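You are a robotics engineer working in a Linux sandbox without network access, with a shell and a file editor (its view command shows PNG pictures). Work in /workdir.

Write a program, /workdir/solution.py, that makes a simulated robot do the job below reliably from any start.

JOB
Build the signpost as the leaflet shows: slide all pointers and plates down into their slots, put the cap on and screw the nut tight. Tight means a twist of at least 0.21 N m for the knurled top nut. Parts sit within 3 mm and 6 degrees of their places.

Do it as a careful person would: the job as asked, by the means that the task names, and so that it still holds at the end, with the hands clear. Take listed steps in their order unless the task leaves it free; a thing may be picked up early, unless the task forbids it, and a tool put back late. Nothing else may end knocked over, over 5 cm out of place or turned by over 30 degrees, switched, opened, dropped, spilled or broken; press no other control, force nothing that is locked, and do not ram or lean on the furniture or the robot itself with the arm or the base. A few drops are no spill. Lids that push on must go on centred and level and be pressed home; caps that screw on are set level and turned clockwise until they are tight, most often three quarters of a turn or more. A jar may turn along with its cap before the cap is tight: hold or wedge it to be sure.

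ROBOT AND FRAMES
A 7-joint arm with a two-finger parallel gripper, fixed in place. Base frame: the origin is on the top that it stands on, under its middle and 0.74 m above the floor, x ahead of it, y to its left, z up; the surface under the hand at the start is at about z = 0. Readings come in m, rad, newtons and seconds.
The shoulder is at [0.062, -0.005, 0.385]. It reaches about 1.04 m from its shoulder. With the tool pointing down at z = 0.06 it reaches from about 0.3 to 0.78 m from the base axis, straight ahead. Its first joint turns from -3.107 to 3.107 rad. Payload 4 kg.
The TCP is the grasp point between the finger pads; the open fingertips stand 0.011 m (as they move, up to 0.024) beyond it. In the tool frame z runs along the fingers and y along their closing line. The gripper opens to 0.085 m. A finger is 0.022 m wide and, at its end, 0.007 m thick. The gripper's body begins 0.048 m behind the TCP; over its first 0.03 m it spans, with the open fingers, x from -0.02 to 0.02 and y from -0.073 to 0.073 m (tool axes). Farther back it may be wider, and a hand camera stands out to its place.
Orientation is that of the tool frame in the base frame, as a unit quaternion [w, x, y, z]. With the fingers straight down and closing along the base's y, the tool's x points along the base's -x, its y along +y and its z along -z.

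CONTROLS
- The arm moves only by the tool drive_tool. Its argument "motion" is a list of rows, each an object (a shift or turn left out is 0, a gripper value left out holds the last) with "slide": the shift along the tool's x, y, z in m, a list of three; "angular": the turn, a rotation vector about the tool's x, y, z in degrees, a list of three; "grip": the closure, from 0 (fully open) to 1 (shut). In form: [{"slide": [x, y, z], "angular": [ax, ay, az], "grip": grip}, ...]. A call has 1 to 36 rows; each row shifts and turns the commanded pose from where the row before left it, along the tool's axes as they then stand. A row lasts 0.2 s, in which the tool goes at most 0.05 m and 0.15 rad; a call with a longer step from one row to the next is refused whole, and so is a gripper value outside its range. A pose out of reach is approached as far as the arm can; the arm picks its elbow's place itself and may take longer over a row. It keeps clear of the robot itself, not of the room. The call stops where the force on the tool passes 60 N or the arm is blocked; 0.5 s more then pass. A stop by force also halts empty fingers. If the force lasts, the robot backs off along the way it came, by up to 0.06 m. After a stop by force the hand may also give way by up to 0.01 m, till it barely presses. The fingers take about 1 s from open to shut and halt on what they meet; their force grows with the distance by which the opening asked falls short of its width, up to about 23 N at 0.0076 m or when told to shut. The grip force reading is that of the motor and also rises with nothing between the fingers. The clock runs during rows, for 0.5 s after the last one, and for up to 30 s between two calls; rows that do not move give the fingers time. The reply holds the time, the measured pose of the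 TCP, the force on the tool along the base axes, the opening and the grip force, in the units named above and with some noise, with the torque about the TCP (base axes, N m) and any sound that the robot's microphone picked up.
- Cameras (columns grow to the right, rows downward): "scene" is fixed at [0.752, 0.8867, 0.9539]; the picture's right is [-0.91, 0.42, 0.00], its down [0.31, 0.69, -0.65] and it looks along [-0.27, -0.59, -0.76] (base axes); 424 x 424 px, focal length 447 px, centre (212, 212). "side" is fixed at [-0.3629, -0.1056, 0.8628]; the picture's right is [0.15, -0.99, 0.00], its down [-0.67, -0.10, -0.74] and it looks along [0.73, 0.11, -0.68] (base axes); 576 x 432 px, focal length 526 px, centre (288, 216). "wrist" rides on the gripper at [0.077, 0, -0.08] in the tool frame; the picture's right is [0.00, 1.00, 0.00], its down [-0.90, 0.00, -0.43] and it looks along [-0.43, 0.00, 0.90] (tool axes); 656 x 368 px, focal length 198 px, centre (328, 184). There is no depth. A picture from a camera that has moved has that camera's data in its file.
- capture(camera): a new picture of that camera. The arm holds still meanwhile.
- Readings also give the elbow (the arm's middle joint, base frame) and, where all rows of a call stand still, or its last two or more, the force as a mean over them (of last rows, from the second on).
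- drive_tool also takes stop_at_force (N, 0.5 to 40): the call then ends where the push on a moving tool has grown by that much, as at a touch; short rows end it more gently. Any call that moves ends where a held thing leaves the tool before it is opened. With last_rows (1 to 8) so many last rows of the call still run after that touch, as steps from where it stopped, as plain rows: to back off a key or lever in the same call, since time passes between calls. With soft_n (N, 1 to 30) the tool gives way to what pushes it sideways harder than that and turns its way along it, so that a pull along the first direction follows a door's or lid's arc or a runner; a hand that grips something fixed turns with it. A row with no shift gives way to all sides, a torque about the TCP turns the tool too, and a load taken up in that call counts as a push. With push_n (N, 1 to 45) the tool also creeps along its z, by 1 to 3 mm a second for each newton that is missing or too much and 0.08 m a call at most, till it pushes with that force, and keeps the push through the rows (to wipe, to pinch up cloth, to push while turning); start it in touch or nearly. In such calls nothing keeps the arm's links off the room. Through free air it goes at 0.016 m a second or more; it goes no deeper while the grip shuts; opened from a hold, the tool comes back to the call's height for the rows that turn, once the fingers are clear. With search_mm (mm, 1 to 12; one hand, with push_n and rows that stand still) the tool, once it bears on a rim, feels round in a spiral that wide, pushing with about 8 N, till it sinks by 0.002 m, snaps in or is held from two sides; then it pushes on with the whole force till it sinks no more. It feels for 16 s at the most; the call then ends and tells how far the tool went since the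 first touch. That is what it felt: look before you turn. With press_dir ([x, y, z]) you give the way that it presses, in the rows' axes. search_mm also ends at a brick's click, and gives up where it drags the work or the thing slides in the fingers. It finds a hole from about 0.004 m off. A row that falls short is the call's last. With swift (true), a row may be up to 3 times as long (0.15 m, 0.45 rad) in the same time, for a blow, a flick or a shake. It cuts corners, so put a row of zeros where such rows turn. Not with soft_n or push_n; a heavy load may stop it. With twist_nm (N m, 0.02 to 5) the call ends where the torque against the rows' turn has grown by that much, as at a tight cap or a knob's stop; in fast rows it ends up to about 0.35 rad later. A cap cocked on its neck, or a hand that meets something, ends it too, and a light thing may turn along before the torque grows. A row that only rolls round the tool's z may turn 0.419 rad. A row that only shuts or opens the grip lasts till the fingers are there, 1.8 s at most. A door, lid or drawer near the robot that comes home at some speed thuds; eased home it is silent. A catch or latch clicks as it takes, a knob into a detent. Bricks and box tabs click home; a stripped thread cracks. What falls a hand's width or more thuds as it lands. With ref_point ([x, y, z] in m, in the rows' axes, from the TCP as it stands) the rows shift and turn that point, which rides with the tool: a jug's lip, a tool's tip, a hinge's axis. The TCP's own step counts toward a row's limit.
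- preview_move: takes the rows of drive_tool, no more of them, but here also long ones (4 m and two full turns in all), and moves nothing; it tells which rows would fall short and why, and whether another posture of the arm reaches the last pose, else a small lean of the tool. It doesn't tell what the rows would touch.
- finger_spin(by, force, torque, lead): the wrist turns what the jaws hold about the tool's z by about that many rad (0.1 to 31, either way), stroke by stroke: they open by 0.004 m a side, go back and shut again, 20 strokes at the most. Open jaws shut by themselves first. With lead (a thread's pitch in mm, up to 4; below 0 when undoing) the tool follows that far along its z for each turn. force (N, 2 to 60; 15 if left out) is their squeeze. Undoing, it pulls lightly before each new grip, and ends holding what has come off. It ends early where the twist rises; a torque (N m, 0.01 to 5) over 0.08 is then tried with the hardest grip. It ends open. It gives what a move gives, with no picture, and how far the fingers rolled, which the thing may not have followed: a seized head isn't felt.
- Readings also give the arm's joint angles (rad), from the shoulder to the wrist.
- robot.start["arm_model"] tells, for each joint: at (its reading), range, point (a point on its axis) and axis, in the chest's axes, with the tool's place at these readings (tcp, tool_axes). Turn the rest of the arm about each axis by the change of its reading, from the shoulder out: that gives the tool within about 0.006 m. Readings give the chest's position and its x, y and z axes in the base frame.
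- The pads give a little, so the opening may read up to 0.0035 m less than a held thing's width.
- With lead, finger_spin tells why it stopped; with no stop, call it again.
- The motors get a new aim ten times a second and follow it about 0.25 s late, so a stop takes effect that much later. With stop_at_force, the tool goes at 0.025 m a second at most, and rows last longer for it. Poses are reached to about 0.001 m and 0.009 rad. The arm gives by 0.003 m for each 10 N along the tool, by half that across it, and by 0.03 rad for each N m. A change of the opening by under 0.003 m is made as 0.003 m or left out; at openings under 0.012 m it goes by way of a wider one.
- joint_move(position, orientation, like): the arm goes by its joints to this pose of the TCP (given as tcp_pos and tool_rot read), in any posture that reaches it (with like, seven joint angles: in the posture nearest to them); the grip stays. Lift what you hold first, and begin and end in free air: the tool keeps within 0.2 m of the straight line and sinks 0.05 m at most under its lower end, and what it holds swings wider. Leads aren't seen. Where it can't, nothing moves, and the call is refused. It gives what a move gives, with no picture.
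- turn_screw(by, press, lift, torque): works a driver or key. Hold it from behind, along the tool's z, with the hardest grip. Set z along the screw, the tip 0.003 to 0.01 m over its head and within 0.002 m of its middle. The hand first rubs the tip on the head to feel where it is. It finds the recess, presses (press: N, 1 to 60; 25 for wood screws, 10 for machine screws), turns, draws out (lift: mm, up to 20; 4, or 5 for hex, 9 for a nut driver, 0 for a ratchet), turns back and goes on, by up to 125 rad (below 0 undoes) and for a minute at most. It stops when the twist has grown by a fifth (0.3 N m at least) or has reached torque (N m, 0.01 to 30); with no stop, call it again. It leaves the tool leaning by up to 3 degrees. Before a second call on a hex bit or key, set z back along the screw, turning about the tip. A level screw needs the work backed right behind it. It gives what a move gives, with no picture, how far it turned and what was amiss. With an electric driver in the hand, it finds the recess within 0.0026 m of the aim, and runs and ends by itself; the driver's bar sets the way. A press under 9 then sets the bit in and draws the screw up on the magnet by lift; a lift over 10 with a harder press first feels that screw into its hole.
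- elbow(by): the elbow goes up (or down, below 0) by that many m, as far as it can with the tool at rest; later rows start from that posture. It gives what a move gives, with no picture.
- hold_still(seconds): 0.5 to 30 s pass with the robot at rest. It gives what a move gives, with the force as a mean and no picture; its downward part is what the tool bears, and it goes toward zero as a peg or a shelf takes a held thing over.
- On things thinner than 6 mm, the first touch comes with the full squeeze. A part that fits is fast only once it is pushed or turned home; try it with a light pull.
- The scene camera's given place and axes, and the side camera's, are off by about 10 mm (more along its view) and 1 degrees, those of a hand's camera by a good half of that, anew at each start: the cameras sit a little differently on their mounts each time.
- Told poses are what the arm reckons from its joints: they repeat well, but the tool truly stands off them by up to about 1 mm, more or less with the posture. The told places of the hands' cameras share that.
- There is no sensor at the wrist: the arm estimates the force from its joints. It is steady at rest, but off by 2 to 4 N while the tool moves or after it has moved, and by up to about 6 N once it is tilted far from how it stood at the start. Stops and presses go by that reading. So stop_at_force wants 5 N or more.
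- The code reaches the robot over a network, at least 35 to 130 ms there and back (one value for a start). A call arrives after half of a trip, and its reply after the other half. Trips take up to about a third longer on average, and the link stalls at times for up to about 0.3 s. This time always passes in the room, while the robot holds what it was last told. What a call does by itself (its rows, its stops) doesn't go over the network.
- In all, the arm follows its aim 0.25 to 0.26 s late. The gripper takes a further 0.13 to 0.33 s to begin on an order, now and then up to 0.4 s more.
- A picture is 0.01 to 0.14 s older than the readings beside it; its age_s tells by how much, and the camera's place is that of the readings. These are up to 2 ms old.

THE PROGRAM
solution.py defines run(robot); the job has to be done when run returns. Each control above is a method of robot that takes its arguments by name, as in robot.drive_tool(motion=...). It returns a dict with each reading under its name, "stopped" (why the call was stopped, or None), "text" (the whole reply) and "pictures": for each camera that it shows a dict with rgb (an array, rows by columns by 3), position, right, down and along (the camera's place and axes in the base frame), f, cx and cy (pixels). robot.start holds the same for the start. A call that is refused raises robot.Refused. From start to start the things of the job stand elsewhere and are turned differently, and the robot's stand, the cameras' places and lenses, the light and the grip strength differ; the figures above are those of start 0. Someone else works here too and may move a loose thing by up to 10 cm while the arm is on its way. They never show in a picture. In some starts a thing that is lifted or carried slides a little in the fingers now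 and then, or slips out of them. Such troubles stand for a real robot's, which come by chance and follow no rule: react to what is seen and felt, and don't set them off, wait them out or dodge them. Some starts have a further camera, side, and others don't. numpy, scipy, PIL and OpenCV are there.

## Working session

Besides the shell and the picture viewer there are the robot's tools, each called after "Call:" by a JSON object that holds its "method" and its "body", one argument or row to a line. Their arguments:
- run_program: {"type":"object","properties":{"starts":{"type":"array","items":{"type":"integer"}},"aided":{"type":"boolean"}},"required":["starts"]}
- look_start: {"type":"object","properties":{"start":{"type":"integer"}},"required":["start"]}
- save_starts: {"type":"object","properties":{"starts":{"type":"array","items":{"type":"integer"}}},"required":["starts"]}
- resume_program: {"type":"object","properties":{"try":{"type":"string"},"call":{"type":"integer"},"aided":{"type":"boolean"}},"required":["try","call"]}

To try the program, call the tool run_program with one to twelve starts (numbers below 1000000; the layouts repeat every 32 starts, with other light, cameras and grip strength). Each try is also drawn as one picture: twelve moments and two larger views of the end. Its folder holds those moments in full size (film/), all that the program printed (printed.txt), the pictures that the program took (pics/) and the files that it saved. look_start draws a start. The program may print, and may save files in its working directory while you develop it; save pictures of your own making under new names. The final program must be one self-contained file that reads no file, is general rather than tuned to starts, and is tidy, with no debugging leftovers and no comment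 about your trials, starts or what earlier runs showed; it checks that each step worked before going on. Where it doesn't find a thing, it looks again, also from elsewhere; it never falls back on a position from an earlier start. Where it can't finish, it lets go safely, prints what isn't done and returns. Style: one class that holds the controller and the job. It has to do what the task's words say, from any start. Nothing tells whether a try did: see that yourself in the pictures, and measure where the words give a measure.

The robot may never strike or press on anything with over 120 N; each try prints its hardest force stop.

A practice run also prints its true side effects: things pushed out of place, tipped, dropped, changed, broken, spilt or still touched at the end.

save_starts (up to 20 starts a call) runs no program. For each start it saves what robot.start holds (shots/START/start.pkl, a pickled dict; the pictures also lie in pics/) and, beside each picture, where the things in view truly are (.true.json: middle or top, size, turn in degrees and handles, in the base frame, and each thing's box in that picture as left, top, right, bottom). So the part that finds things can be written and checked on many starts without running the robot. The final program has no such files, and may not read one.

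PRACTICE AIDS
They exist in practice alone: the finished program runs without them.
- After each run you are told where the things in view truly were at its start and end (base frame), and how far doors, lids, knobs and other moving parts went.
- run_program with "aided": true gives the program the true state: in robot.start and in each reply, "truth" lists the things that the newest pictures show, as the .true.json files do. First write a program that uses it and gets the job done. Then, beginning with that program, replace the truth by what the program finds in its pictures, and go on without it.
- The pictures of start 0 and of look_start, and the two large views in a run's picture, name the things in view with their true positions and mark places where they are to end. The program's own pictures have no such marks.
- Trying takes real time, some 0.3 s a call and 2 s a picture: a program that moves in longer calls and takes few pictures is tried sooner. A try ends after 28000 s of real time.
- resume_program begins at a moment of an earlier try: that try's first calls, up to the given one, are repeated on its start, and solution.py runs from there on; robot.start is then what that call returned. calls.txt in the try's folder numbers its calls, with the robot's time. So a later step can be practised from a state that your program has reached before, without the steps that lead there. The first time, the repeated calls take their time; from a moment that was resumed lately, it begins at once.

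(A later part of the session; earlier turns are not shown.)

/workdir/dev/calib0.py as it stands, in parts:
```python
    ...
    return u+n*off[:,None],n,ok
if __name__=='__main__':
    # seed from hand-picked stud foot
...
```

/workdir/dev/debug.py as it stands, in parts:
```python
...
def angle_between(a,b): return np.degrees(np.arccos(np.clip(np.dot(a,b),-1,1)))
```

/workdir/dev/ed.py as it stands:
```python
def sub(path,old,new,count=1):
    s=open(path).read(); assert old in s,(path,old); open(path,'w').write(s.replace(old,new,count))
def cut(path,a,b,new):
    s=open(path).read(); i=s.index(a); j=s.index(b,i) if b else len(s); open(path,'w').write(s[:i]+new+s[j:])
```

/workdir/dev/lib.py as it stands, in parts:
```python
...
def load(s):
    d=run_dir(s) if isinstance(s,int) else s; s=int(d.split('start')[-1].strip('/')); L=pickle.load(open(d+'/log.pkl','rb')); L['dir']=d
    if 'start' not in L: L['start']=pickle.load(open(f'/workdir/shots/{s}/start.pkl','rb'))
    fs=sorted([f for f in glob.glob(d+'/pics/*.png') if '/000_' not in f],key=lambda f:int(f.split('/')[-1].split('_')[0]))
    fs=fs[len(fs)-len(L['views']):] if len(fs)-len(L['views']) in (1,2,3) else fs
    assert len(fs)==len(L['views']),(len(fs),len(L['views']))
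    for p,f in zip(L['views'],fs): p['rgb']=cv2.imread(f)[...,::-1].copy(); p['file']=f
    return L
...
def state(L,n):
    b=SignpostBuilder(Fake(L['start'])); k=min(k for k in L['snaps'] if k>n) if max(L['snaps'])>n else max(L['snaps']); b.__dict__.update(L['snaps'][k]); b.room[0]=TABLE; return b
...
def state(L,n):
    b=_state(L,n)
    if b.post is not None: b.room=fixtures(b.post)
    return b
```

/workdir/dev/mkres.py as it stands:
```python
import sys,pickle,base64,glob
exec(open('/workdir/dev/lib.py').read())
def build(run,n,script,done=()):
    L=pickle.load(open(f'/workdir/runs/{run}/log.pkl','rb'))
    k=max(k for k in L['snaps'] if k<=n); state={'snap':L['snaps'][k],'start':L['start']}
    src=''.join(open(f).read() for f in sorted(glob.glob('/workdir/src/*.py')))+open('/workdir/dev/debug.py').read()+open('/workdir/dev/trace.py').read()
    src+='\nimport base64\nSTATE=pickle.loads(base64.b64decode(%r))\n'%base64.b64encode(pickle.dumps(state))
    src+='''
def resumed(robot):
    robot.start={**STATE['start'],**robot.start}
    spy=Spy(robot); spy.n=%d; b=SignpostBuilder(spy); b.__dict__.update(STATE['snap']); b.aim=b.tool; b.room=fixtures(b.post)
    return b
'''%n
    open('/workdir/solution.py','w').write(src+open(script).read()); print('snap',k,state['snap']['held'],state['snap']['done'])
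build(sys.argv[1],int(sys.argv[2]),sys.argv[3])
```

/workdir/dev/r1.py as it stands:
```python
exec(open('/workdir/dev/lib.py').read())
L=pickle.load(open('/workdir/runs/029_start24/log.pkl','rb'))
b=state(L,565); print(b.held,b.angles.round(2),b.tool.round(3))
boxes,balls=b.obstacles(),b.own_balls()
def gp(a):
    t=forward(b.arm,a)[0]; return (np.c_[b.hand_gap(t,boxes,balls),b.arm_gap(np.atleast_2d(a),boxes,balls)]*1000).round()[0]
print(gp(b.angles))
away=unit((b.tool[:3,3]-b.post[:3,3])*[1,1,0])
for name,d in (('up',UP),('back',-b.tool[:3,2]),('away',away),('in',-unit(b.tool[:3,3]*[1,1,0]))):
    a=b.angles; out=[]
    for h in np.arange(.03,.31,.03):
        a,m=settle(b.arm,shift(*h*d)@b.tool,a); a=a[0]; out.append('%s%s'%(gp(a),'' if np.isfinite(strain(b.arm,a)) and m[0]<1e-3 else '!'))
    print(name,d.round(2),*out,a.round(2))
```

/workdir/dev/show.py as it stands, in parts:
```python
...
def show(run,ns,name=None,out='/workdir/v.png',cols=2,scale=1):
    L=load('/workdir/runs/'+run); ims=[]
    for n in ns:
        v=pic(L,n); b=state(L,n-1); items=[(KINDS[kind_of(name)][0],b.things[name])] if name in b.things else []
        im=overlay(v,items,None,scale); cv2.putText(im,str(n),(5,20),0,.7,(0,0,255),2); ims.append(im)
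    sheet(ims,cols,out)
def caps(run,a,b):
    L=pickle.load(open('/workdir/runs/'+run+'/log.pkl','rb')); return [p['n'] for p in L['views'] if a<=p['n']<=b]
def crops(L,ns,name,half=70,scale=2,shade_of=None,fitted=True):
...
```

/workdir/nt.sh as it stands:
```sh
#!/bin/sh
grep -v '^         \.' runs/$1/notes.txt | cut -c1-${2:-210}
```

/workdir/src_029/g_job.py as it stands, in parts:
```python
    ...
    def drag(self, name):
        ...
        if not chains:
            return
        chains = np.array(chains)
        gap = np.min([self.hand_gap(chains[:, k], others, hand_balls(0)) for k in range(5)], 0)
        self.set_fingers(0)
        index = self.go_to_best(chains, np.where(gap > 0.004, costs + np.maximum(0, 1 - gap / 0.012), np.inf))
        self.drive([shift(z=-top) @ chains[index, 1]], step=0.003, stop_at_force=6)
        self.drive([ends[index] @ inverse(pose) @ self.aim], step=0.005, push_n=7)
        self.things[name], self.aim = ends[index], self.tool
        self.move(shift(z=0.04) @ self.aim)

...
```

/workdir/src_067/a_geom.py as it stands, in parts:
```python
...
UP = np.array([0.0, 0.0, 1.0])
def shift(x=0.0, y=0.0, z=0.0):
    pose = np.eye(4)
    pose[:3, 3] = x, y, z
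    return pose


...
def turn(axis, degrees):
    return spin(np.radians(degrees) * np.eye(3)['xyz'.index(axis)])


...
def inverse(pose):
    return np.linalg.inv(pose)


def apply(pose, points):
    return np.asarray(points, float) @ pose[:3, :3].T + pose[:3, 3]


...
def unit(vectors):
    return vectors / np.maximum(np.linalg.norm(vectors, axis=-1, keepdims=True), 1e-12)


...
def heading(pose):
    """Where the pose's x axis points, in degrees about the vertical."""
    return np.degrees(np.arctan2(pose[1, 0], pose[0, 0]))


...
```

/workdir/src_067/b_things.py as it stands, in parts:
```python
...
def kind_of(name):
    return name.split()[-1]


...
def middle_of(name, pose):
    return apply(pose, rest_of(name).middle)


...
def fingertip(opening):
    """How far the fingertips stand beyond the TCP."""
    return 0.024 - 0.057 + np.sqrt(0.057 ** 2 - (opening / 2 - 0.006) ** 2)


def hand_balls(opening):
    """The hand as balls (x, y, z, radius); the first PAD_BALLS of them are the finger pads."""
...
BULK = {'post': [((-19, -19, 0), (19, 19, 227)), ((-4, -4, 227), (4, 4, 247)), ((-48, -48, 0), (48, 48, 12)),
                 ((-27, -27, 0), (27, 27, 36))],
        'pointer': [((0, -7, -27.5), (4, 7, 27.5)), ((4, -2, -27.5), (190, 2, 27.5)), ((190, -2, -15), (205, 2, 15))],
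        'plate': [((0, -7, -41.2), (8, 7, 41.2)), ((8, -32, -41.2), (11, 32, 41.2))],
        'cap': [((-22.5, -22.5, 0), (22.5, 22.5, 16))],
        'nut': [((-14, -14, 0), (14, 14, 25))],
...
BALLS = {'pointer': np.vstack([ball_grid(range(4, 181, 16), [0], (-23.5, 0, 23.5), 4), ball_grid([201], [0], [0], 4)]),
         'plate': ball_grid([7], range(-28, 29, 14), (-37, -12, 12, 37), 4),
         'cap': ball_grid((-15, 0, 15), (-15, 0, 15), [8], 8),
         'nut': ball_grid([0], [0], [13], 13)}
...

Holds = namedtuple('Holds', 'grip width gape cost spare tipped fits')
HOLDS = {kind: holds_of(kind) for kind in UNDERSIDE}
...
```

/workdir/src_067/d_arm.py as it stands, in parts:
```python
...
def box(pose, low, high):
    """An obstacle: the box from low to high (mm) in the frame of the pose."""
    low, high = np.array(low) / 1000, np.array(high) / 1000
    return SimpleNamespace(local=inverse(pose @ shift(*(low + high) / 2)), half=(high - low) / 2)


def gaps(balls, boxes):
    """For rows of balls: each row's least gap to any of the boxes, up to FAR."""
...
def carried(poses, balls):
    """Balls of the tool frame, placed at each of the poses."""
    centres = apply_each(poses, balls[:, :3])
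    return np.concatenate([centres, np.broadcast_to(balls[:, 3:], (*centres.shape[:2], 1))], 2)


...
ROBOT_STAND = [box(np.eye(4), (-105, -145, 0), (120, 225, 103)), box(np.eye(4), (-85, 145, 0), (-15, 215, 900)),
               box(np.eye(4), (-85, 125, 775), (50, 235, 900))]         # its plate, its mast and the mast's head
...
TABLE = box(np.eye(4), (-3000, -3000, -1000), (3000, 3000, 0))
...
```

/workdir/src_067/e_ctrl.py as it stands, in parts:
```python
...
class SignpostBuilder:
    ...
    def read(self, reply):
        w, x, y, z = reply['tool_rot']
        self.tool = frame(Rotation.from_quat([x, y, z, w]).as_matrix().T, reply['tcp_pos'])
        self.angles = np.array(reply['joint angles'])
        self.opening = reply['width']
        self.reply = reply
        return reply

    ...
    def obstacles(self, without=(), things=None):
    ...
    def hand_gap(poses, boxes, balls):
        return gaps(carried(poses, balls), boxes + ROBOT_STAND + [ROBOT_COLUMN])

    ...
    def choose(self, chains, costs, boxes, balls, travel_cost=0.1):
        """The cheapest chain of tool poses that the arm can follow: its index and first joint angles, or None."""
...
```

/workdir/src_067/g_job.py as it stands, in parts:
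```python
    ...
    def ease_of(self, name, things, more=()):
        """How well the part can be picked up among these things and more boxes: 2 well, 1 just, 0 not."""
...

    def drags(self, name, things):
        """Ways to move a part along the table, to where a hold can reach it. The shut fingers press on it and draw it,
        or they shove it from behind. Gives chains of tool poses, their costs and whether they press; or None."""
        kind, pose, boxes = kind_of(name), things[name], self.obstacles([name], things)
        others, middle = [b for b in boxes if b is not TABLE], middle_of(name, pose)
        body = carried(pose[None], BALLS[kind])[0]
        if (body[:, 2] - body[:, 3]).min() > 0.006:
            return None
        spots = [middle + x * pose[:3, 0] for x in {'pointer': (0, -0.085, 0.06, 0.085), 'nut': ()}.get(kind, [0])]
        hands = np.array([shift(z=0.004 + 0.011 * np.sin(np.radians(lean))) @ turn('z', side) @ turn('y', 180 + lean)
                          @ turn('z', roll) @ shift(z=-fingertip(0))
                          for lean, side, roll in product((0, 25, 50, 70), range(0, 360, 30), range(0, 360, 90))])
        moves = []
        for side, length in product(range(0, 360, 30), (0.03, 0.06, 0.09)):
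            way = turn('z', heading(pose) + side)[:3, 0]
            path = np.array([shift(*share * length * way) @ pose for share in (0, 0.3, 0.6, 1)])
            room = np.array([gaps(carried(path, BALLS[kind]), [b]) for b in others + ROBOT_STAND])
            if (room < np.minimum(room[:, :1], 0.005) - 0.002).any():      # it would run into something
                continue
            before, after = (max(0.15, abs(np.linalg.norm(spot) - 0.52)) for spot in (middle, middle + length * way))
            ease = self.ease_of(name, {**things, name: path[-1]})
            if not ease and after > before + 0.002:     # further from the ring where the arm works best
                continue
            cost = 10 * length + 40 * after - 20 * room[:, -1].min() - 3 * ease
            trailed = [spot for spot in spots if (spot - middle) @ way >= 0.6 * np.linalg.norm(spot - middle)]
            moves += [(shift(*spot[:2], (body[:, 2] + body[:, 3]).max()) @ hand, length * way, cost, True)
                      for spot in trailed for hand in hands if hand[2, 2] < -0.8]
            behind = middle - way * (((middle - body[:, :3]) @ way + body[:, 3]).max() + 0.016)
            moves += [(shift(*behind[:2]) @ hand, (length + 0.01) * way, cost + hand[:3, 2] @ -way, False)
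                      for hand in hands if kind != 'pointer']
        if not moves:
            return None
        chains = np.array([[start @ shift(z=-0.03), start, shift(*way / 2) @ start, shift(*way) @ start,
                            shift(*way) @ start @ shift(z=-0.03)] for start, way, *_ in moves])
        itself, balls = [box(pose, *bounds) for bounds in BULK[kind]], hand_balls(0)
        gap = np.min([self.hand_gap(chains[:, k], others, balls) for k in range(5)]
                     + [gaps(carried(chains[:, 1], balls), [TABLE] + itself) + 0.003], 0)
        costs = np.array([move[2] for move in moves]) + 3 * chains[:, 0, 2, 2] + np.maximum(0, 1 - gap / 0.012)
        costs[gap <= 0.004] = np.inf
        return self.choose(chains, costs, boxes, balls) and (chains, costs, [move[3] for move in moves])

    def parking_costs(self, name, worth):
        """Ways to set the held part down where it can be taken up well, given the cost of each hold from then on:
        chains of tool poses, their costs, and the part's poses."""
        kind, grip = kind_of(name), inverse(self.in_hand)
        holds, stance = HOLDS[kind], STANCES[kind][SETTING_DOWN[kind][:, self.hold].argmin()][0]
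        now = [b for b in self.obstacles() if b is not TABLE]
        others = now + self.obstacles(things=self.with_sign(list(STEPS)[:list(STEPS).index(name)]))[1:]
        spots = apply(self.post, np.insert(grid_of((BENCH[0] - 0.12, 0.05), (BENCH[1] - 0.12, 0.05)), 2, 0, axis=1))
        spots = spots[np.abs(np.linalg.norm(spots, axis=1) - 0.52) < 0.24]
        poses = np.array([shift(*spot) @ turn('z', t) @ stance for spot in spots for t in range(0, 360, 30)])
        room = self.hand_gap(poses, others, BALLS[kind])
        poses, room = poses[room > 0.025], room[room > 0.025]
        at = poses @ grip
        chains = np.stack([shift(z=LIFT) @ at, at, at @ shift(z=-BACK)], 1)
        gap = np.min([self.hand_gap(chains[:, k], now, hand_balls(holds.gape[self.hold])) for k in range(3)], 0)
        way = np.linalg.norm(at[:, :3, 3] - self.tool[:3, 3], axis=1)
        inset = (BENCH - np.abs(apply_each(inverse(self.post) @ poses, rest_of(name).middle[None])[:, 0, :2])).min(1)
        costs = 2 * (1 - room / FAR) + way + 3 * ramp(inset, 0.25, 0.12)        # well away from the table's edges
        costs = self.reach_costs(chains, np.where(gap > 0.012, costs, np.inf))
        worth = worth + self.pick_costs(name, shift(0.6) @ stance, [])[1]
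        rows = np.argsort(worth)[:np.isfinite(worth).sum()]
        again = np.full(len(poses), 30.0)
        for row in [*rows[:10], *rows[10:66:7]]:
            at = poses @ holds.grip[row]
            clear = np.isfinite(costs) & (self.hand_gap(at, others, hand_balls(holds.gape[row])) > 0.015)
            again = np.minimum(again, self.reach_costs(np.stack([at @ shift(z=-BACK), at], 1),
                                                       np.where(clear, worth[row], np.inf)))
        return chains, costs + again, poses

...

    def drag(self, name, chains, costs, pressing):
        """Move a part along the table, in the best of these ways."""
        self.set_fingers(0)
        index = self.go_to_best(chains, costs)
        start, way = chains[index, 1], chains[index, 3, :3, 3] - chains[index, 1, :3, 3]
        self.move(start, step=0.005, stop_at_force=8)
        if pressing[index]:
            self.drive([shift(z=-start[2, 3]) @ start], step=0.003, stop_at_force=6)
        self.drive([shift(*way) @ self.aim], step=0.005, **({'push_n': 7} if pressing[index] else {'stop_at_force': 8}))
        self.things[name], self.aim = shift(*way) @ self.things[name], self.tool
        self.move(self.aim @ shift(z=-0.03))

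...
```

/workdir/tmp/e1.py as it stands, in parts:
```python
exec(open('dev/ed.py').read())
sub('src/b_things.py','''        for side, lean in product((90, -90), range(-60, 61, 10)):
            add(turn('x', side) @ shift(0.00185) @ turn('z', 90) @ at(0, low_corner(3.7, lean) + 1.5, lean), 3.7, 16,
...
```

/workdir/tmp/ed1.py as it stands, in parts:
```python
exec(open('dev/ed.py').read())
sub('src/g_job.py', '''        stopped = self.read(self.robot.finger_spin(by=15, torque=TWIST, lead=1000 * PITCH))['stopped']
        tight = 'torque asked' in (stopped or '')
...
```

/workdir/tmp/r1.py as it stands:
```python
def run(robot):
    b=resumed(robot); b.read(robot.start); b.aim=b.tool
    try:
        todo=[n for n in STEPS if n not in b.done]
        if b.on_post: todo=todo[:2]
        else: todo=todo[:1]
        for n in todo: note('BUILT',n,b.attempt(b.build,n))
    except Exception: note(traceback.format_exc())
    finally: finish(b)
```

View /workdir/v.png

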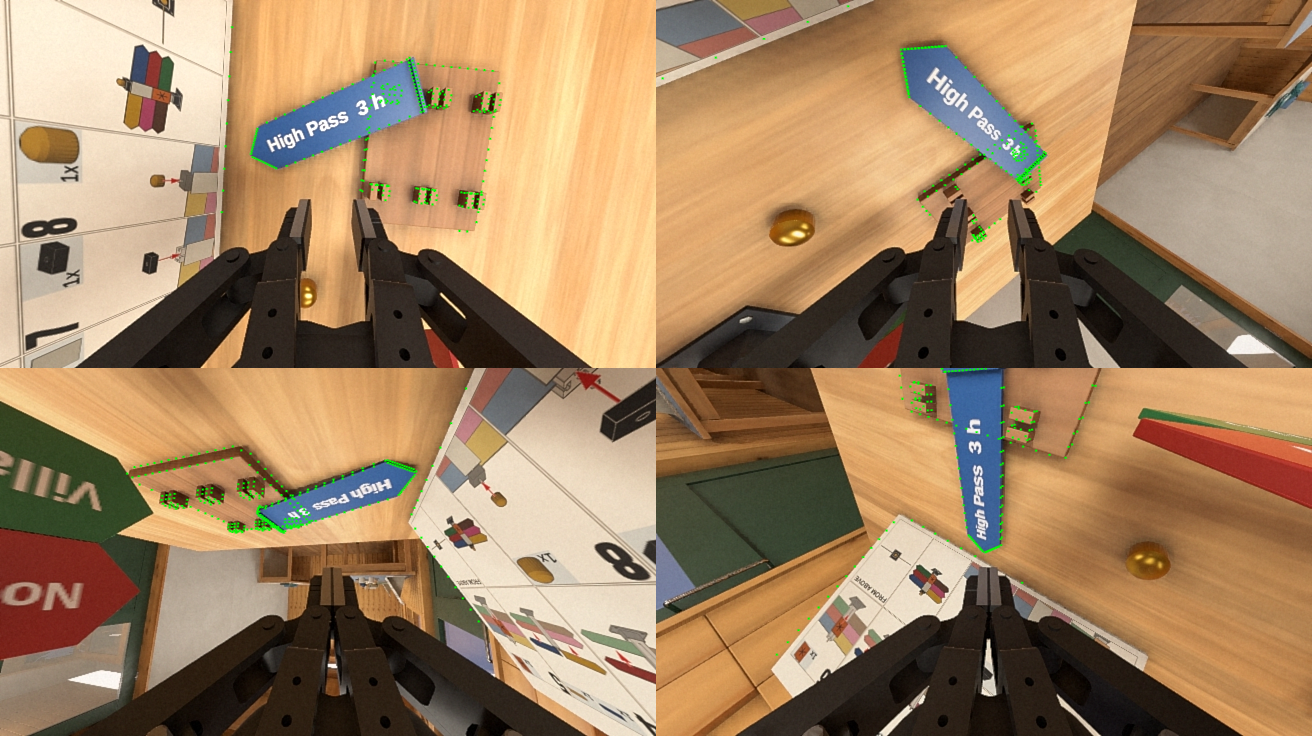

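```bash
cd /workdir; export OMP_NUM_THREADS=1; cat dev/ed.py; cat > tmp/l17.py <<'E'
exec(open('dev/show.py').read())
L=load('runs/068_start241')
name='blue pointer'
for n in (271,344):
    b=state(L,n); P=b.things[name]; print(n,middle_of(name,P).round(3),heading(P))
    boxes=b.obstacles([name]); others=[x for x in boxes if x is not TABLE]
    for end in (0.0,0.2):
        piv=apply(P,[end,0,0])
        for deg in (-40,-30,-20,-10,10,20,30,40):
            path=np.array([shift(*piv)@turn('z',s*deg)@shift(*-piv)@P for s in (0,.3,.6,1)])
            room=np.array([gaps(carried(path,BALLS['pointer']),[x]) for x in others+ROBOT_STAND])
            worst=(room-(np.minimum(room[:,:1],0.005)-0.002)).min()
            print(' end',end,deg,'room',round(worst*1000,1),'ease',b.ease_of(name,{**b.things,name:path[-1]}),np.linalg.norm(middle_of(name,path[-1])).round(3))
E
python tmp/l17.py
```

```text
def sub(path,old,new,count=1):
    s=open(path).read(); assert old in s,(path,old); open(path,'w').write(s.replace(old,new,count))
def cut(path,a,b,new):
    s=open(path).read(); i=s.index(a); j=s.index(b,i) if b else len(s); open(path,'w').write(s[:i]+new+s[j:])
271 [ 0.702 -0.588  0.017] 70.40281255383984
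 end 0.0 -40 room -0.5 ease 0 0.985
 end 0.0 -30 room -0.2 ease 0 0.968
 end 0.0 -20 room 0.6 ease 0 0.95
 end 0.0 -10 room 0.6 ease 0 0.933
 end 0.0 10 room -0.4 ease 2 0.9
 end 0.0 20 room -2.8 ease 2 0.886
 end 0.0 30 room -5.1 ease 1 0.874
 end 0.0 40 room -9.9 ease 1 0.864
 end 0.2 -40 room -6.3 ease 0 0.849
 end 0.2 -30 room -10.5 ease 0 0.866
 end 0.2 -20 room 0.4 ease 0 0.883
 end 0.2 -10 room 0.6 ease 0 0.899
 end 0.2 10 room -0.9 ease 0 0.931
 end 0.2 20 room 1.8 ease 0 0.945
 end 0.2 30 room -1.3 ease 0 0.957
 end 0.2 40 room 2.0 ease 1 0.967
344 [ 0.68  -0.561  0.01 ] 54.10678785332737
 end 0.0 -40 room -7.0 ease 0 0.948
 end 0.0 -30 room -0.6 ease 0 0.933
 end 0.0 -20 room 1.5 ease 0 0.917
 end 0.0 -10 room 2.0 ease 0 0.899
 end 0.0 10 room -0.9 ease 0 0.864
 end 0.0 20 room -7.6 ease 0 0.847
 end 0.0 30 room -9.4 ease 2 0.832
 end 0.0 40 room -9.4 ease 2 0.818
 end 0.2 -40 room -10.3 ease 1 0.818
 end 0.2 -30 room -10.7 ease 0 0.832
 end 0.2 -20 room -8.0 ease 0 0.848
 end 0.2 -10 room -10.7 ease 0 0.864
 end 0.2 10 room -9.6 ease 0 0.898
 end 0.2 20 room -10.2 ease 0 0.914
 end 0.2 30 room -10.1 ease 0 0.929
 end 0.2 40 room -10.2 ease 0 0.943
```

```bash
cd /workdir; export OMP_NUM_THREADS=1; python - <<'E'
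exec(open('dev/ed.py').read())
cut('src/g_job.py','    def drags(self, name, things):','    def parking_costs(','''    def drags(self, name, things):
        """Ways to move a part along the table, to where a hold can reach it. The shut fingers press on it and draw it,
        or they shove it from behind. Gives chains of tool poses, their costs, whether they press, and the part's poses
        afterwards; or None."""
        kind, pose, boxes = kind_of(name), things[name], self.obstacles([name], things)
        others, middle = [b for b in boxes if b is not TABLE], middle_of(name, pose)
        body = carried(pose[None], BALLS[kind])[0]
        if (body[:, 2] - body[:, 3]).min() > 0.006:
            return None
        hands = np.array([shift(z=0.004 + 0.011 * np.sin(np.radians(lean))) @ turn('z', side) @ turn('y', 180 + lean)
                          @ turn('z', roll) @ shift(z=-fingertip(0))
                          for lean, side, roll in product((0, 25, 50, 70), range(0, 360, 30), range(0, 360, 90))])
        moves = []
        for spot, way, path in slides(name, pose):
            room = np.array([gaps(carried(path, BALLS[kind]), [b]) for b in others + ROBOT_STAND])
            rubs = (np.minimum(room[:, :1], 0.005) - room).max()
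            if rubs > 0.005:                            # it would run into something
                continue
            before, after = (max(0.15, abs(np.linalg.norm(middle_of(name, p)) - 0.52)) for p in path[[0, -1]])
            ease = self.ease_of(name, {**things, name: path[-1]})
            if not ease and after > before + 0.002:     # further from the ring where the arm works best
                continue
            cost = 10 * np.linalg.norm(way) + 40 * after + 300 * rubs - 20 * room[:, -1].min() - 3 * ease
            top = (body[:, 2] + body[:, 3])[np.linalg.norm((body[:, :3] - spot)[:, :2], axis=1) < 0.04].max()
            moves += [(shift(*spot[:2], top) @ hand, way, cost, True, path[-1])
                      for hand in hands if hand[2, 2] < -0.8 and kind != 'nut']
            behind = middle - unit(way) * (((middle - body[:, :3]) @ unit(way) + body[:, 3]).max() + 0.016)
            moves += [(shift(*behind[:2]) @ hand, way + 0.01 * unit(way), cost - hand[:3, 2] @ unit(way), False, path[-1])
                      for hand in hands if kind != 'pointer']
        if not moves:
            return None
        starts, ways, costs, pressing, ends = map(np.array, zip(*moves))
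        chains = np.array([[start @ shift(z=-0.03), start, shift(*way / 2) @ start, shift(*way) @ start,
                            shift(*way) @ start @ shift(z=-0.03)] for start, way in zip(starts, ways)])
        itself, balls = [box(pose, *bounds) for bounds in BULK[kind]], hand_balls(0)
        gap = np.min([self.hand_gap(chains[:, k], others, balls) for k in range(5)]
                     + [gaps(carried(starts, balls), [TABLE] + itself) + 0.003], 0)
        costs = np.where(gap > 0.004, costs + 3 * starts[:, 2, 2] + np.maximum(0, 1 - gap / 0.012), np.inf)
        return self.choose(chains, costs, boxes, balls) and (chains, costs, pressing, ends)

''')
sub('src/g_job.py','def drag(self, name, chains, costs, pressing):','def drag(self, name, chains, costs, pressing, ends):')
sub('src/g_job.py','self.things[name], self.aim = shift(*way) @ self.things[name], self.tool','self.things[name], self.aim = ends[index], self.tool')
sub('src/b_things.py','''Holds = namedtuple(''','''def slides(name, pose):
    """How a part may be moved over the table: the spot on it that leads, that spot's way, and the part's poses along
    the way. A pointer is led by one end, and the other end trails."""
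    leads = (-0.085, -0.04, 0.03, 0.06, 0.085) if kind_of(name) == 'pointer' else [0]
    for x, side, length in product(leads, range(0, 360, 30), (0.03, 0.06, 0.09)):
        along, across, _ = length * turn('z', side)[:3, 0]
        spot, way = middle_of(name, pose) + x * pose[:3, 0], length * turn('z', heading(pose) + side)[:3, 0]
        swing = np.degrees(np.arctan(across / (x + 0.1 * np.sign(x) + along))) if x else 0
        if x * along > -1e-6:
            yield spot, way, np.array([shift(*spot + share * way) @ turn('z', share * swing) @ shift(*-spot) @ pose
                                       for share in (0, 0.3, 0.6, 1)])


Holds = namedtuple(''')
E
cat > tmp/l17.py <<'E'
exec(open('dev/show.py').read())
def report(run,n,name):
    L=pickle.load(open('runs/'+run+'/log.pkl','rb'))
    b=state(L,n); P=b.things[name]; print(run,n,middle_of(name,P).round(3),heading(P))
    t=time.time(); r=b.drags(name,b.things); print(' time',round(time.time()-t,1))
    if not r: print(' none'); return
    chains,costs,pressing,ends=r; costs=costs.copy()
    for _ in range(4):
        c=b.choose(chains,costs,b.obstacles([name]),hand_balls(0))
        if not c: break
        i=c[0]; tip=apply(chains[i,1],[0,0,fingertip(0)])
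        print('  cost',costs[i].round(2),'spot',(apply(inverse(P),tip)*1000).round(),'way',((chains[i,3]-chains[i,1])[:3,3]*1000).round(),'z',chains[i,1,:3,2].round(2),'end yaw',round(heading(ends[i])),'ease',b.ease_of(name,{**b.things,name:ends[i]}),pressing[i])
        costs[np.abs(ends-ends[i]).max((1,2))<1e-6]=np.inf
for n in (271,282,294,344): report('068_start241',n,'blue pointer')
E
python tmp/l17.py; grep -l DRAGGED runs/*/notes.txt | xargs grep -c DRAGGED
```

```text
068_start241 271 [ 0.702 -0.588  0.017] 70.40281255383984
 time 13.9
  cost 4.74 spot [129.  21.   4.] way [-58.  69.   0.] z [ 0.37 -0.21 -0.91] end yaw 94 ease 2 True
  cost 5.04 spot [159.  20.   3.] way [-58.  69.   0.] z [ 0.37 -0.21 -0.91] end yaw 91 ease 2 True
  cost 5.24 spot [184.  19.   3.] way [-58.  69.   0.] z [ 0.37 -0.21 -0.91] end yaw 89 ease 2 True
  cost 5.77 spot [159.  20.   3.] way [-39.  46.   0.] z [ 0.37 -0.21 -0.91] end yaw 86 ease 2 True
068_start241 282 [ 0.7   -0.575  0.017] 65.47475160150253
 time 10.3
  cost 4.41 spot [129.  20.   3.] way [-52.  73.   0.] z [ 0.37 -0.21 -0.91] end yaw 89 ease 2 True
  cost 4.91 spot [159.  20.   2.] way [-52.  73.   0.] z [ 0.37 -0.21 -0.91] end yaw 86 ease 2 True
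  cost 5.19 spot [129.  20.   3.] way [-35.  49.   0.] z [ 0.37 -0.21 -0.91] end yaw 83 ease 2 True
  cost 5.46 spot [159.  20.   2.] way [-35.  49.   0.] z [ 0.37 -0.21 -0.91] end yaw 81 ease 2 True
068_start241 294 [ 0.698 -0.572  0.016] 59.09785851069346
 time 9.7
  cost 5.51 spot [160.  21.   5.] way [-77.  46.   0.] z [ 0.37 -0.21 -0.91] end yaw 88 ease 2 True
  cost 5.76 spot [130.  21.   5.] way [-51.  31.   0.] z [ 0.37 -0.21 -0.91] end yaw 84 ease 2 True
  cost 5.96 spot [185.  20.   5.] way [-77.  46.   0.] z [ 0.37 -0.21 -0.91] end yaw 85 ease 2 True
  cost 6.09 spot [160.  21.   5.] way [-51.  31.   0.] z [ 0.37 -0.21 -0.91] end yaw 80 ease 2 True
068_start241 344 [ 0.68  -0.561  0.01 ] 54.10678785332737
 time 5.4
  cost 12.04 spot [131.  15.  -0.] way [-12.  27.   0.] z [ 0.37 -0.21 -0.91] end yaw 64 ease 0 True
  cost 12.03 spot [186.  16.  -0.] way [-24.  18.   0.] z [ 0.37 -0.21 -0.91] end yaw 63 ease 0 True
  cost 12.24 spot [161.  15.  -0.] way [-24.  18.   0.] z [ 0.37 -0.21 -0.91] end yaw 65 ease 0 True
  cost 12.37 spot [161.  15.  -0.] way [-12.  27.   0.] z [ 0.37 -0.21 -0.91] end yaw 63 ease 0 True
runs/024_start2/notes.txt:1
runs/025_start2/notes.txt:1
runs/029_start18/notes.txt:1
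runs/030_start40/notes.txt:1
runs/032_start54/notes.txt:11
runs/033_start44/notes.txt:1
runs/033_start58/notes.txt:1
runs/052_start119/notes.txt:18
runs/053_start115/notes.txt:2
runs/054_start119/notes.txt:3
runs/056_start127/notes.txt:2
runs/056_start147/notes.txt:1
runs/066_start162/notes.txt:2
runs/068_start209/notes.txt:2
runs/068_start241/notes.txt:3
```

```bash
cd /workdir; export OMP_NUM_THREADS=1; grep DRAGGED runs/*/notes.txt | cut -c1-150; ls runs/05[2-6]_start{119,115,127,147}/log.pkl runs/03[0-3]_start{40,54,44,58}/log.pkl 2>/dev/null
```

```text
runs/024_start2/notes.txt:[ 117|  84] 42 DRAGGED post cap [ 0.251  0.527 -0.001]
runs/025_start2/notes.txt:[ 443| 392] 205 DRAGGED snowflake plate [ 0.571 -0.207 -0.007]
runs/029_start18/notes.txt:[1397|2408] 680 DRAGGED house name plate [0.273 0.191 0.051]
runs/030_start40/notes.txt:[1244|1887] 644 DRAGGED post cap [0.343 0.054 0.001]
runs/032_start54/notes.txt:[1066| 603] 528 DRAGGED knurled top nut [0.282 0.335 0.   ]
runs/032_start54/notes.txt:[1112| 673] 544 DRAGGED knurled top nut [ 0.298  0.307 -0.001]
runs/032_start54/notes.txt:[1157| 746] 557 DRAGGED knurled top nut [0.298 0.307 0.   ]
runs/032_start54/notes.txt:[1195| 806] 570 DRAGGED knurled top nut [ 0.301  0.299 -0.004]
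runs/032_start54/notes.txt:[1471|1194] 696 DRAGGED snowflake plate [0.509 0.695 0.   ]
runs/032_start54/notes.txt:[1498|1238] 706 DRAGGED snowflake plate [0.535 0.682 0.   ]
runs/032_start54/notes.txt:[1528|1282] 718 DRAGGED snowflake plate [ 0.522  0.661 -0.   ]
runs/032_start54/notes.txt:[1556|1323] 728 DRAGGED snowflake plate [0.549 0.648 0.001]
runs/032_start54/notes.txt:[1586|1366] 739 DRAGGED snowflake plate [0.551 0.622 0.   ]
runs/032_start54/notes.txt:[1643|1449] 762 DRAGGED snowflake plate [ 0.554  0.624 -0.   ]
runs/032_start54/notes.txt:[1670|1485] 773 DRAGGED snowflake plate [0.53  0.611 0.   ]
runs/033_start44/notes.txt:[1217|2382] 654 DRAGGED post cap [0.36  0.103 0.   ]
runs/033_start58/notes.txt:[ 447| 986] 198 DRAGGED knurled top nut [0.95  0.413 0.   ]
runs/052_start119/notes.txt:[ 317| 656] 122 DRAGGED green pointer [0.101 0.13  0.008]
runs/052_start119/notes.txt:[ 338| 695] 127 DRAGGED green pointer [0.102 0.131 0.008]
runs/052_start119/notes.txt:[ 357| 727] 132 DRAGGED green pointer [0.102 0.131 0.008]
runs/052_start119/notes.txt:[ 377| 778] 137 DRAGGED green pointer [0.102 0.13  0.008]
runs/052_start119/notes.txt:[ 396| 815] 142 DRAGGED green pointer [0.102 0.131 0.008]
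runs/052_start119/notes.txt:[ 415| 854] 147 DRAGGED green pointer [0.102 0.131 0.008]
runs/052_start119/notes.txt:[ 435| 897] 152 DRAGGED green pointer [0.102 0.13  0.008]
runs/052_start119/notes.txt:[ 454| 931] 157 DRAGGED green pointer [0.102 0.13  0.008]
runs/052_start119/notes.txt:[ 472| 963] 162 DRAGGED green pointer [0.102 0.13  0.008]
runs/052_start119/notes.txt:[ 490| 998] 167 DRAGGED green pointer [0.102 0.131 0.008]
runs/052_start119/notes.txt:[ 508|1026] 172 DRAGGED green pointer [0.102 0.131 0.009]
runs/052_start119/notes.txt:[ 526|1064] 177 DRAGGED green pointer [0.101 0.131 0.009]
runs/052_start119/notes.txt:[ 545|1112] 182 DRAGGED green pointer [0.102 0.131 0.008]
runs/052_start119/notes.txt:[ 564|1141] 187 DRAGGED green pointer [0.102 0.131 0.008]
runs/052_start119/notes.txt:[ 582|1172] 192 DRAGGED green pointer [0.102 0.131 0.009]
runs/052_start119/notes.txt:[ 601|1204] 197 DRAGGED green pointer [0.102 0.13  0.008]
runs/052_start119/notes.txt:[ 620|1240] 202 DRAGGED green pointer [0.102 0.131 0.009]
runs/052_start119/notes.txt:[ 638|1273] 207 DRAGGED green pointer [0.102 0.131 0.008]
runs/053_start115/notes.txt:[ 406| 338] 178 DRAGGED brown pointer [0.59  0.297 0.018]
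runs/053_start115/notes.txt:[ 468| 415] 195 DRAGGED brown pointer [0.615 0.316 0.01 ]
runs/054_start119/notes.txt:[ 328| 295] 128 DRAGGED green pointer [0.121 0.153 0.007]
runs/054_start119/notes.txt:[ 358| 336] 139 DRAGGED green pointer [0.096 0.17  0.008]
runs/054_start119/notes.txt:[ 392| 390] 151 DRAGGED green pointer [0.113 0.255 0.009]
runs/056_start127/notes.txt:[1201|1691] 625 DRAGGED knurled top nut [0.698 0.418 0.024]
runs/056_start127/notes.txt:[1654|2375] 692 DRAGGED knurled top nut [0.676 0.375 0.025]
runs/056_start147/notes.txt:[ 384| 764] 166 DRAGGED brown pointer [0.613 0.314 0.01 ]
runs/066_start162/notes.txt:[ 399| 757] 157 DRAGGED brown pointer [0.263 0.306 0.007]
runs/066_start162/notes.txt:[ 475| 886] 177 DRAGGED brown pointer [0.345 0.299 0.008]
runs/068_start209/notes.txt:[ 649| 691] 298 DRAGGED blue pointer [ 0.619 -0.65   0.023]
runs/068_start209/notes.txt:[ 684| 733] 310 DRAGGED blue pointer [ 0.618 -0.648  0.027]
runs/068_start241/notes.txt:[ 559| 574] 277 DRAGGED blue pointer [ 0.662 -0.654  0.032]
runs/068_start241/notes.txt:[ 592| 612] 288 DRAGGED blue pointer [ 0.641 -0.643  0.032]
runs/068_start241/notes.txt:[ 749| 788] 339 DRAGGED blue pointer [ 0.621 -0.637  0.017]
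runs/030_start40/log.pkl
runs/030_start54/log.pkl
runs/031_start54/log.pkl
runs/032_start54/log.pkl
runs/033_start44/log.pkl
runs/033_start58/log.pkl
runs/052_start115/log.pkl
runs/052_start119/log.pkl
runs/053_start115/log.pkl
runs/054_start119/log.pkl
runs/056_start127/log.pkl
runs/056_start147/log.pkl
```

```bash
cd /workdir; export OMP_NUM_THREADS=1; sed -i 's/leads = (-0.085, -0.04, 0.03, 0.06, 0.085) if/leads = (-0.08, -0.05, 0.05, 0.08) if/' src/b_things.py; cat > tmp/l17.py <<'E'
exec(open('dev/show.py').read())
def report(run,n,name):
    L=pickle.load(open('runs/'+run+'/log.pkl','rb'))
    b=state(L,n); P=b.things[name]; b.held=None; print(run,n,name,middle_of(name,P).round(3),round(heading(P)),'tilt',round(angle_between(P[:3,2],UP)),'ease',b.ease_of(name,b.things))
    t=time.time(); r=b.drags(name,b.things); print(' time',round(time.time()-t,1))
    if not r: print(' none'); return
    chains,costs,pressing,ends=r; costs=costs.copy()
    for _ in range(3):
        c=b.choose(chains,costs,b.obstacles([name]),hand_balls(0))
        if not c: break
        i=c[0]; tip=apply(chains[i,1],[0,0,fingertip(0)])
        print('  cost',costs[i].round(2),'spot',(apply(inverse(P),tip)*1000).round(),'way',((chains[i,3]-chains[i,1])[:3,3]*1000).round(),'z',chains[i,1,:3,2].round(2),'end yaw',round(heading(ends[i])),'ease',b.ease_of(name,{**b.things,name:ends[i]}),pressing[i])
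        costs[np.abs(ends-ends[i]).max((1,2))<1e-6]=np.inf
if __name__=='__main__':
  for run,n,name in [('068_start241',271,'blue pointer'),('066_start162',153,'brown pointer'),('066_start162',173,'brown pointer'),('056_start147',162,'brown pointer'),('053_start115',174,'brown pointer'),('054_start119',124,'green pointer'),('054_start119',135,'green pointer'),('054_start119',147,'green pointer'),('056_start127',621,'knurled top nut'),('033_start44',650,'post cap'),('032_start54',692,'snowflake plate')]:
    try: report(run,n,name)
    except Exception as e: print(run,n,repr(e))
E
python tmp/l17.py; ./nt.sh 066_start162 | sed -n '/brown/,$p' | head -30
```

```text
068_start241 271 blue pointer [ 0.702 -0.588  0.017] 70 tilt 80 ease 0
 time 10.1
  cost 4.95 spot [149.  19.   3.] way [-58.  69.   0.] z [ 0.37 -0.21 -0.91] end yaw 92 ease 2 True
  cost 5.2 spot [179.  19.   3.] way [-58.  69.   0.] z [ 0.37 -0.21 -0.91] end yaw 90 ease 2 True
  cost 5.69 spot [149.  19.   3.] way [-39.  46.   0.] z [ 0.37 -0.21 -0.91] end yaw 87 ease 2 True
066_start162 153 brown pointer [0.094 0.216 0.005] -152 tilt 90 ease 0
 time 13.4
  cost 6.76 spot [ 22. -13.  -0.] way [79. 43.  0.] z [-0.42  0.   -0.91] end yaw -152 ease 0 True
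  cost 6.87 spot [ 22. -13.  -0.] way [ 3. 90.  0.] z [ 0.21 -0.37 -0.91] end yaw -133 ease 0 True
  cost 6.82 spot [ 52. -13.  -0.] way [ 3. 90.  0.] z [-0.   -0.42 -0.91] end yaw -130 ease 0 True
066_start162 173 brown pointer [0.165 0.254 0.004] -152 tilt 91 ease 0
 time 17.1
  cost -1.77 spot [ 52. -14.  -0.] way [90. -3.  0.] z [ 0.37 -0.21 -0.91] end yaw -163 ease 2 True
  cost -1.98 spot [22. -9. -0.] way [90. -3.  0.] z [ 0. -0. -1.] end yaw -162 ease 2 True
  cost -1.05 spot [ 52. -14.  -0.] way [60. -2.  0.] z [-0.37 -0.21 -0.91] end yaw -160 ease 2 True
056_start147 162 brown pointer [0.482 0.218 0.013] -144 tilt 85 ease 0
 time 6.3
  cost 0.69 spot [ 22. -11.   1.] way [48. 35.  0.] z [ 0.  0. -1.] end yaw -144 ease 1 True
  cost 0.97 spot [ 22. -11.   1.] way [73. 53.  0.] z [ 0.  0. -1.] end yaw -144 ease 1 True
  cost 3.39 spot [ 22. -11.   1.] way [24. 18.  0.] z [-0. -0. -1.] end yaw -144 ease 0 True
053_start115 174 brown pointer [0.484 0.219 0.013] -143 tilt 82 ease 0
 time 6.6
  cost 0.37 spot [ 21. -12.   2.] way [24. 18.  0.] z [ 0. -0. -1.] end yaw -143 ease 1 True
  cost 0.67 spot [ 21. -12.   2.] way [48. 36.  0.] z [ 0.  0. -1.] end yaw -143 ease 1 True
  cost 0.87 spot [ 21. -12.   2.] way [72. 54.  0.] z [-0. -0. -1.] end yaw -143 ease 1 True
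054_start119 124 green pointer [0.119 0.231 0.004] 80 tilt 93 ease 0
 time 12.7
  cost 7.11 spot [152.  14.  -1.] way [ 5. 30.  0.] z [-0.21 -0.37 -0.91] end yaw 80 ease 0 True
  cost 7.13 spot [152.  14.  -1.] way [19. 23.  0.] z [-0.21 -0.37 -0.91] end yaw 75 ease 0 True
  cost 7.19 spot [182.  14.  -1.] way [19. 23.  0.] z [-0.37 -0.21 -0.91] end yaw 76 ease 0 True
054_start119 135 green pointer [0.136 0.251 0.005] 80 tilt 91 ease 0
 time 9.5
  cost 3.63 spot [152.  14.  -0.] way [-21.  56.   0.] z [-0.37 -0.21 -0.91] end yaw 88 ease 1 True
  cost 3.67 spot [182.  14.  -0.] way [-21.  56.   0.] z [-0.37 -0.21 -0.91] end yaw 87 ease 1 True
  cost 6.76 spot [182.  14.  -0.] way [-23.  19.   0.] z [-0.37 -0.21 -0.91] end yaw 88 ease 0 True
054_start119 147 green pointer [0.114 0.267 0.006] 83 tilt 90 ease 0
 time 15.4
  cost -2.02 spot [152.  14.   0.] way [12. 89.  0.] z [-0.42  0.   -0.91] end yaw 83 ease 2 True
  cost -1.26 spot [152.  14.   0.] way [ 8. 59.  0.] z [-0.42  0.   -0.91] end yaw 83 ease 2 True
  cost 5.86 spot [152.  14.   0.] way [ 4. 30.  0.] z [-0.42  0.   -0.91] end yaw 83 ease 0 True
056_start127 621 knurled top nut [0.658 0.422 0.012] 144 tilt 180 ease 0
 time 26.4
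  cost -2.69 spot [29.  0. 15.] way [ 32. -24.   0.] z [ 0.42 -0.   -0.91] end yaw 144 ease 1 False
  cost -2.4 spot [25. 15. 15.] way [ 16. -37.   0.] z [ 0.37 -0.21 -0.91] end yaw 144 ease 1 False
  cost 0.7 spot [ 25. -15.  15.] way [40. -5.  0.] z [ 0.37 -0.21 -0.91] end yaw 144 ease 1 False
033_start44 650 post cap [0.282 0.058 0.008] -104 tilt 0 ease 2
 time 6.0
  cost -5.62 spot [-0. -0. 25.] way [ 87. -21.   0.] z [-0.42  0.   -0.91] end yaw -104 ease 2 True
  cost -5.24 spot [-0. -0. 25.] way [ 58. -14.   0.] z [-0.42  0.   -0.91] end yaw -104 ease 2 True
  cost -5.22 spot [-0. -0. 25.] way [ 65. -62.   0.] z [-0.42  0.   -0.91] end yaw -104 ease 2 True
032_start54 692 snowflake plate [0.431 0.74  0.006] 125 tilt 90 ease 0
 time 2.3
  cost -1.24 spot [20.  0.  0.] way [  7. -90.   0.] z [ 0.21  0.37 -0.91] end yaw 125 ease 1 True
  cost -0.6 spot [20.  0.  0.] way [ 51. -74.   0.] z [ 0.21  0.37 -0.91] end yaw 125 ease 1 True
  cost -0.54 spot [20.  0.  0.] way [  5. -60.   0.] z [ 0.21  0.37 -0.91] end yaw 125 ease 1 True
[ 308| 637] 127 locate brown pointer d[-1  0 -1] yaw-1 tilt0/0 0.8 0.81/0.58
[ 312| 641] 128   explored 3
[ 334| 657] 138  picked (x42 z19 l10) last [0.4, 1, 0.61]
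[ 334| 660] 138   explored 4
[ 341| 667] call 140 joint_move STOPPED the held thing left the tool; the commanded pose is now the measured one
[ 341| 667] 140 SETBACK the arm stopped: the held thing left the tool @ build fit_in over_seat go_to_best travel swing
[ 343| 687] 141   explored 2
[ 369| 718] 151 locate brown pointer d[ 0  0 -1] yaw0 tilt90/90 0.69 0.67/0.45
[ 394| 751] call 155 drive_tool STOPPED stopped in row 4: the force on the tool changed by as much as was asked; the commanded pose now lies on the row's line, as far along as the tool got
[ 399| 757] 157 DRAGGED brown pointer [0.263 0.306 0.007]
[ 399| 757] 157 SETBACK no hold on the brown pointer was in reach @ build fetch pick
[ 422| 818] 162   explored 4
[ 439| 834] 169 locate brown pointer d[-4 -1 -1] yaw-0 tilt91/90 0.75 0.79/0.56
[ 457| 870] 170   explored 3
[ 469| 880] call 175 drive_tool STOPPED stopped in row 7: the force on the tool changed by as much as was asked; the commanded pose now lies on the row's line, as far along as the tool got
[ 475| 886] 177 DRAGGED brown pointer [0.345 0.299 0.008]
[ 475| 886] 177 SETBACK no hold on the brown pointer was in reach @ build fetch pick
[ 485| 904] 180   explored 2
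[ 490| 911] 183 locate brown pointer d[-1  0  0] yaw-1 tilt90/90 0.73 0.79/0.54
[ 494| 916] 184   explored 5
[ 518| 935] 195  picked (x95 z0 l-0* edge) last [0.31, 1, 0.78]
[ 518| 941] 195   explored 4
[ 545| 978] 209  gauge (x95 z0 l-0* edge) w 0.0548 [ 7.3 -0.   1.   0.   0.4  0.1] d[0 1 0] yaw64 tilt90/90 m 0.76
[ 551| 985] call 211 drive_tool STOPPED stopped in row 8: the force on the tool changed by as much as was asked; the commanded pose now lies on the row's line, as far along as the tool got
[ 554| 988] 213  let go
[ 554| 988] 213  parked
[ 561| 995] 216   explored 2
[ 569|1004] 219 locate brown pointer d[-1  0 -1] yaw57 tilt90/90 0.64 0.56/0.43
[ 587|1020] 228  picked (x160 z19 l70*) last [0.47, 1, 0.69]
[ 604|1049] 238  gauge (x160 z19 l70*) w 0.004 [3.1 0.1 9.4 0.  1.  0.1] d[-1  2  0] yaw0 tilt1/2 m 0.77
```

```bash
cd /workdir; export OMP_NUM_THREADS=1; grep -n -E '^ *(26[5-9]|27[0-2])\b' runs/068_start241/calls.txt | cut -c1-150; python dev/mkres.py 068_start241 271 tmp/r1.py; sed -n 1,60p dev/debug.py
```

```text
265:265 521.3 s capture
266:266 530.9 s joint_move
267:267 533.1 s joint_move
268:268 534.6 s joint_move
269:269 534.7 s capture
270:270 537.8 s joint_move
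271:271 538.0 s capture
272:272 546.9 s drive_tool
snap 270 None ['green pointer', 'brown pointer', 'red pointer', 'pink pointer']


# ======== dev only
import pickle, time
LOG=[]
T0=time.time()
NOTES=open('notes.txt','w')
def note(*a): print('[%4.0f|%4.0f]'%(LAST.get('clock',0),time.time()-T0),*a,file=NOTES,flush=True)
LAST={}
class Spy:
    def __init__(s,r): s.r=r; s.start=r.start; s.Refused=r.Refused; s.n=0; s.truth={t['name']:t for t in r.start.get('truth',[])}
    def __getattr__(s,name):
        def call(**k):
            try: rep=getattr(s.r,name)(**k)
            except s.r.Refused as e:
                note('REFUSED',name,e,'from',np.round(LAST['joint angles'],2),'to',np.round(k.get('like',[0]),2),np.round(k.get('position',[0]),3)); raise
            s.n+=1
            if 'clock' in rep: LAST.update(rep)
            if name=='joint_move' and not rep.get('stopped') and np.abs(np.array(rep['joint angles'])-k['like']).max()>.12: note('call',s.n,'POSTURE',np.round(k['like'],2),np.round(rep['joint angles'],2))
            for t in rep.get('truth',[]): s.truth[t['name']]=t
            if name=='capture':
                p=dict(list(rep['pictures'].values())[0]); p['cam']=k['camera']; p['n']=s.n; p['truth']=rep.get('truth'); p['reply']={a:b for a,b in LAST.items() if a not in('pictures','truth','text')}
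                p['rgb']=None; LOG.append(p)
            if rep.get('sound') or 'sound' in rep.get('text',''): note('call',s.n,'SOUND',[l for l in rep['text'].split('\n') if 'sound' in l])
            if rep.get('stopped'): note('call',s.n,name,'STOPPED',rep['stopped'])
            return rep
        return call
def save(extra):
    pickle.dump({'views':LOG,**extra},open('log.pkl','wb'))

def angle_between(a,b): return np.degrees(np.arccos(np.clip(np.dot(a,b),-1,1)))
```

Call:
{"method": "resume_program", "body": {
  "try": "068_start241",
  "call": 271,
  "aided": true
}}

```text
start 241: the program ran to its end; ended at 1505 s after 269 calls; force stops 0; side effects: none; picture: runs/069_start241/film.png
truly, at the start (base frame, m): yellow pointer middle [-0.017, -0.245, 0.028], turned 171.0 degrees; pink pointer middle [0.288, -0.111, 0.04], turned 131.0 degrees; brown pointer middle [0.059, -0.389, 0.028], turned -135.0 degrees; blue pointer middle [0.702, -0.587, 0.019], turned 70.0 degrees; red pointer middle [0.517, -0.742, 0.028], turned -31.0 degrees; green pointer middle [0.415, -0.502, 0.028], turned 135.0 degrees; snowflake plate middle [0.239, -0.434, 0.051], turned -121.0 degrees; house name plate middle [0.162, -0.387, 0.051], turned -121.0 degrees; post cap middle [0.237, -0.319, 0.008], turned 110.0 degrees; knurled top nut middle [0.488, -0.515, 0.013], turned -123.0 degrees; plate stand middle [0.201, -0.411, 0.013], turned -31.0 degrees
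truly, at the end (base frame, m): yellow pointer middle [-0.017, -0.245, 0.028], turned 171.0 degrees; pink pointer middle [0.301, -0.315, 0.131], turned 135.0 degrees; brown pointer middle [0.301, -0.316, 0.076], turned 135.0 degrees; blue pointer middle [0.463, -0.476, 0.186], turned -45.0 degrees; red pointer middle [0.463, -0.476, 0.131], turned -45.0 degrees; green pointer middle [0.463, -0.476, 0.076], turned -45.0 degrees; snowflake plate middle [0.239, -0.434, 0.051], turned -121.0 degrees; house name plate middle [0.162, -0.387, 0.051], turned -121.0 degrees; post cap middle [0.453, -0.255, 0.008], turned 60.0 degrees; knurled top nut middle [0.559, -0.431, 0.013], turned -129.0 degrees; plate stand middle [0.201, -0.411, 0.013], turned -31.0 degrees; pointer stand middle [0.605, -0.661, 0.014], turned -45.0 degrees
Setback: the arm stopped: it fell short.
Setback: the arm stopped: it fell short.
Setback: the arm stopped: it fell short.
Setback: the arm stopped: it fell short.
Setback: the arm stopped: it fell short.
Setback: the arm stopped: it fell short.
Setback: no hold on the blue pointer was in reach.
Setback: the arm stopped: it fell short.
Setback: the arm stopped: it fell short.
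Setback: the arm stopped: it fell short.
```

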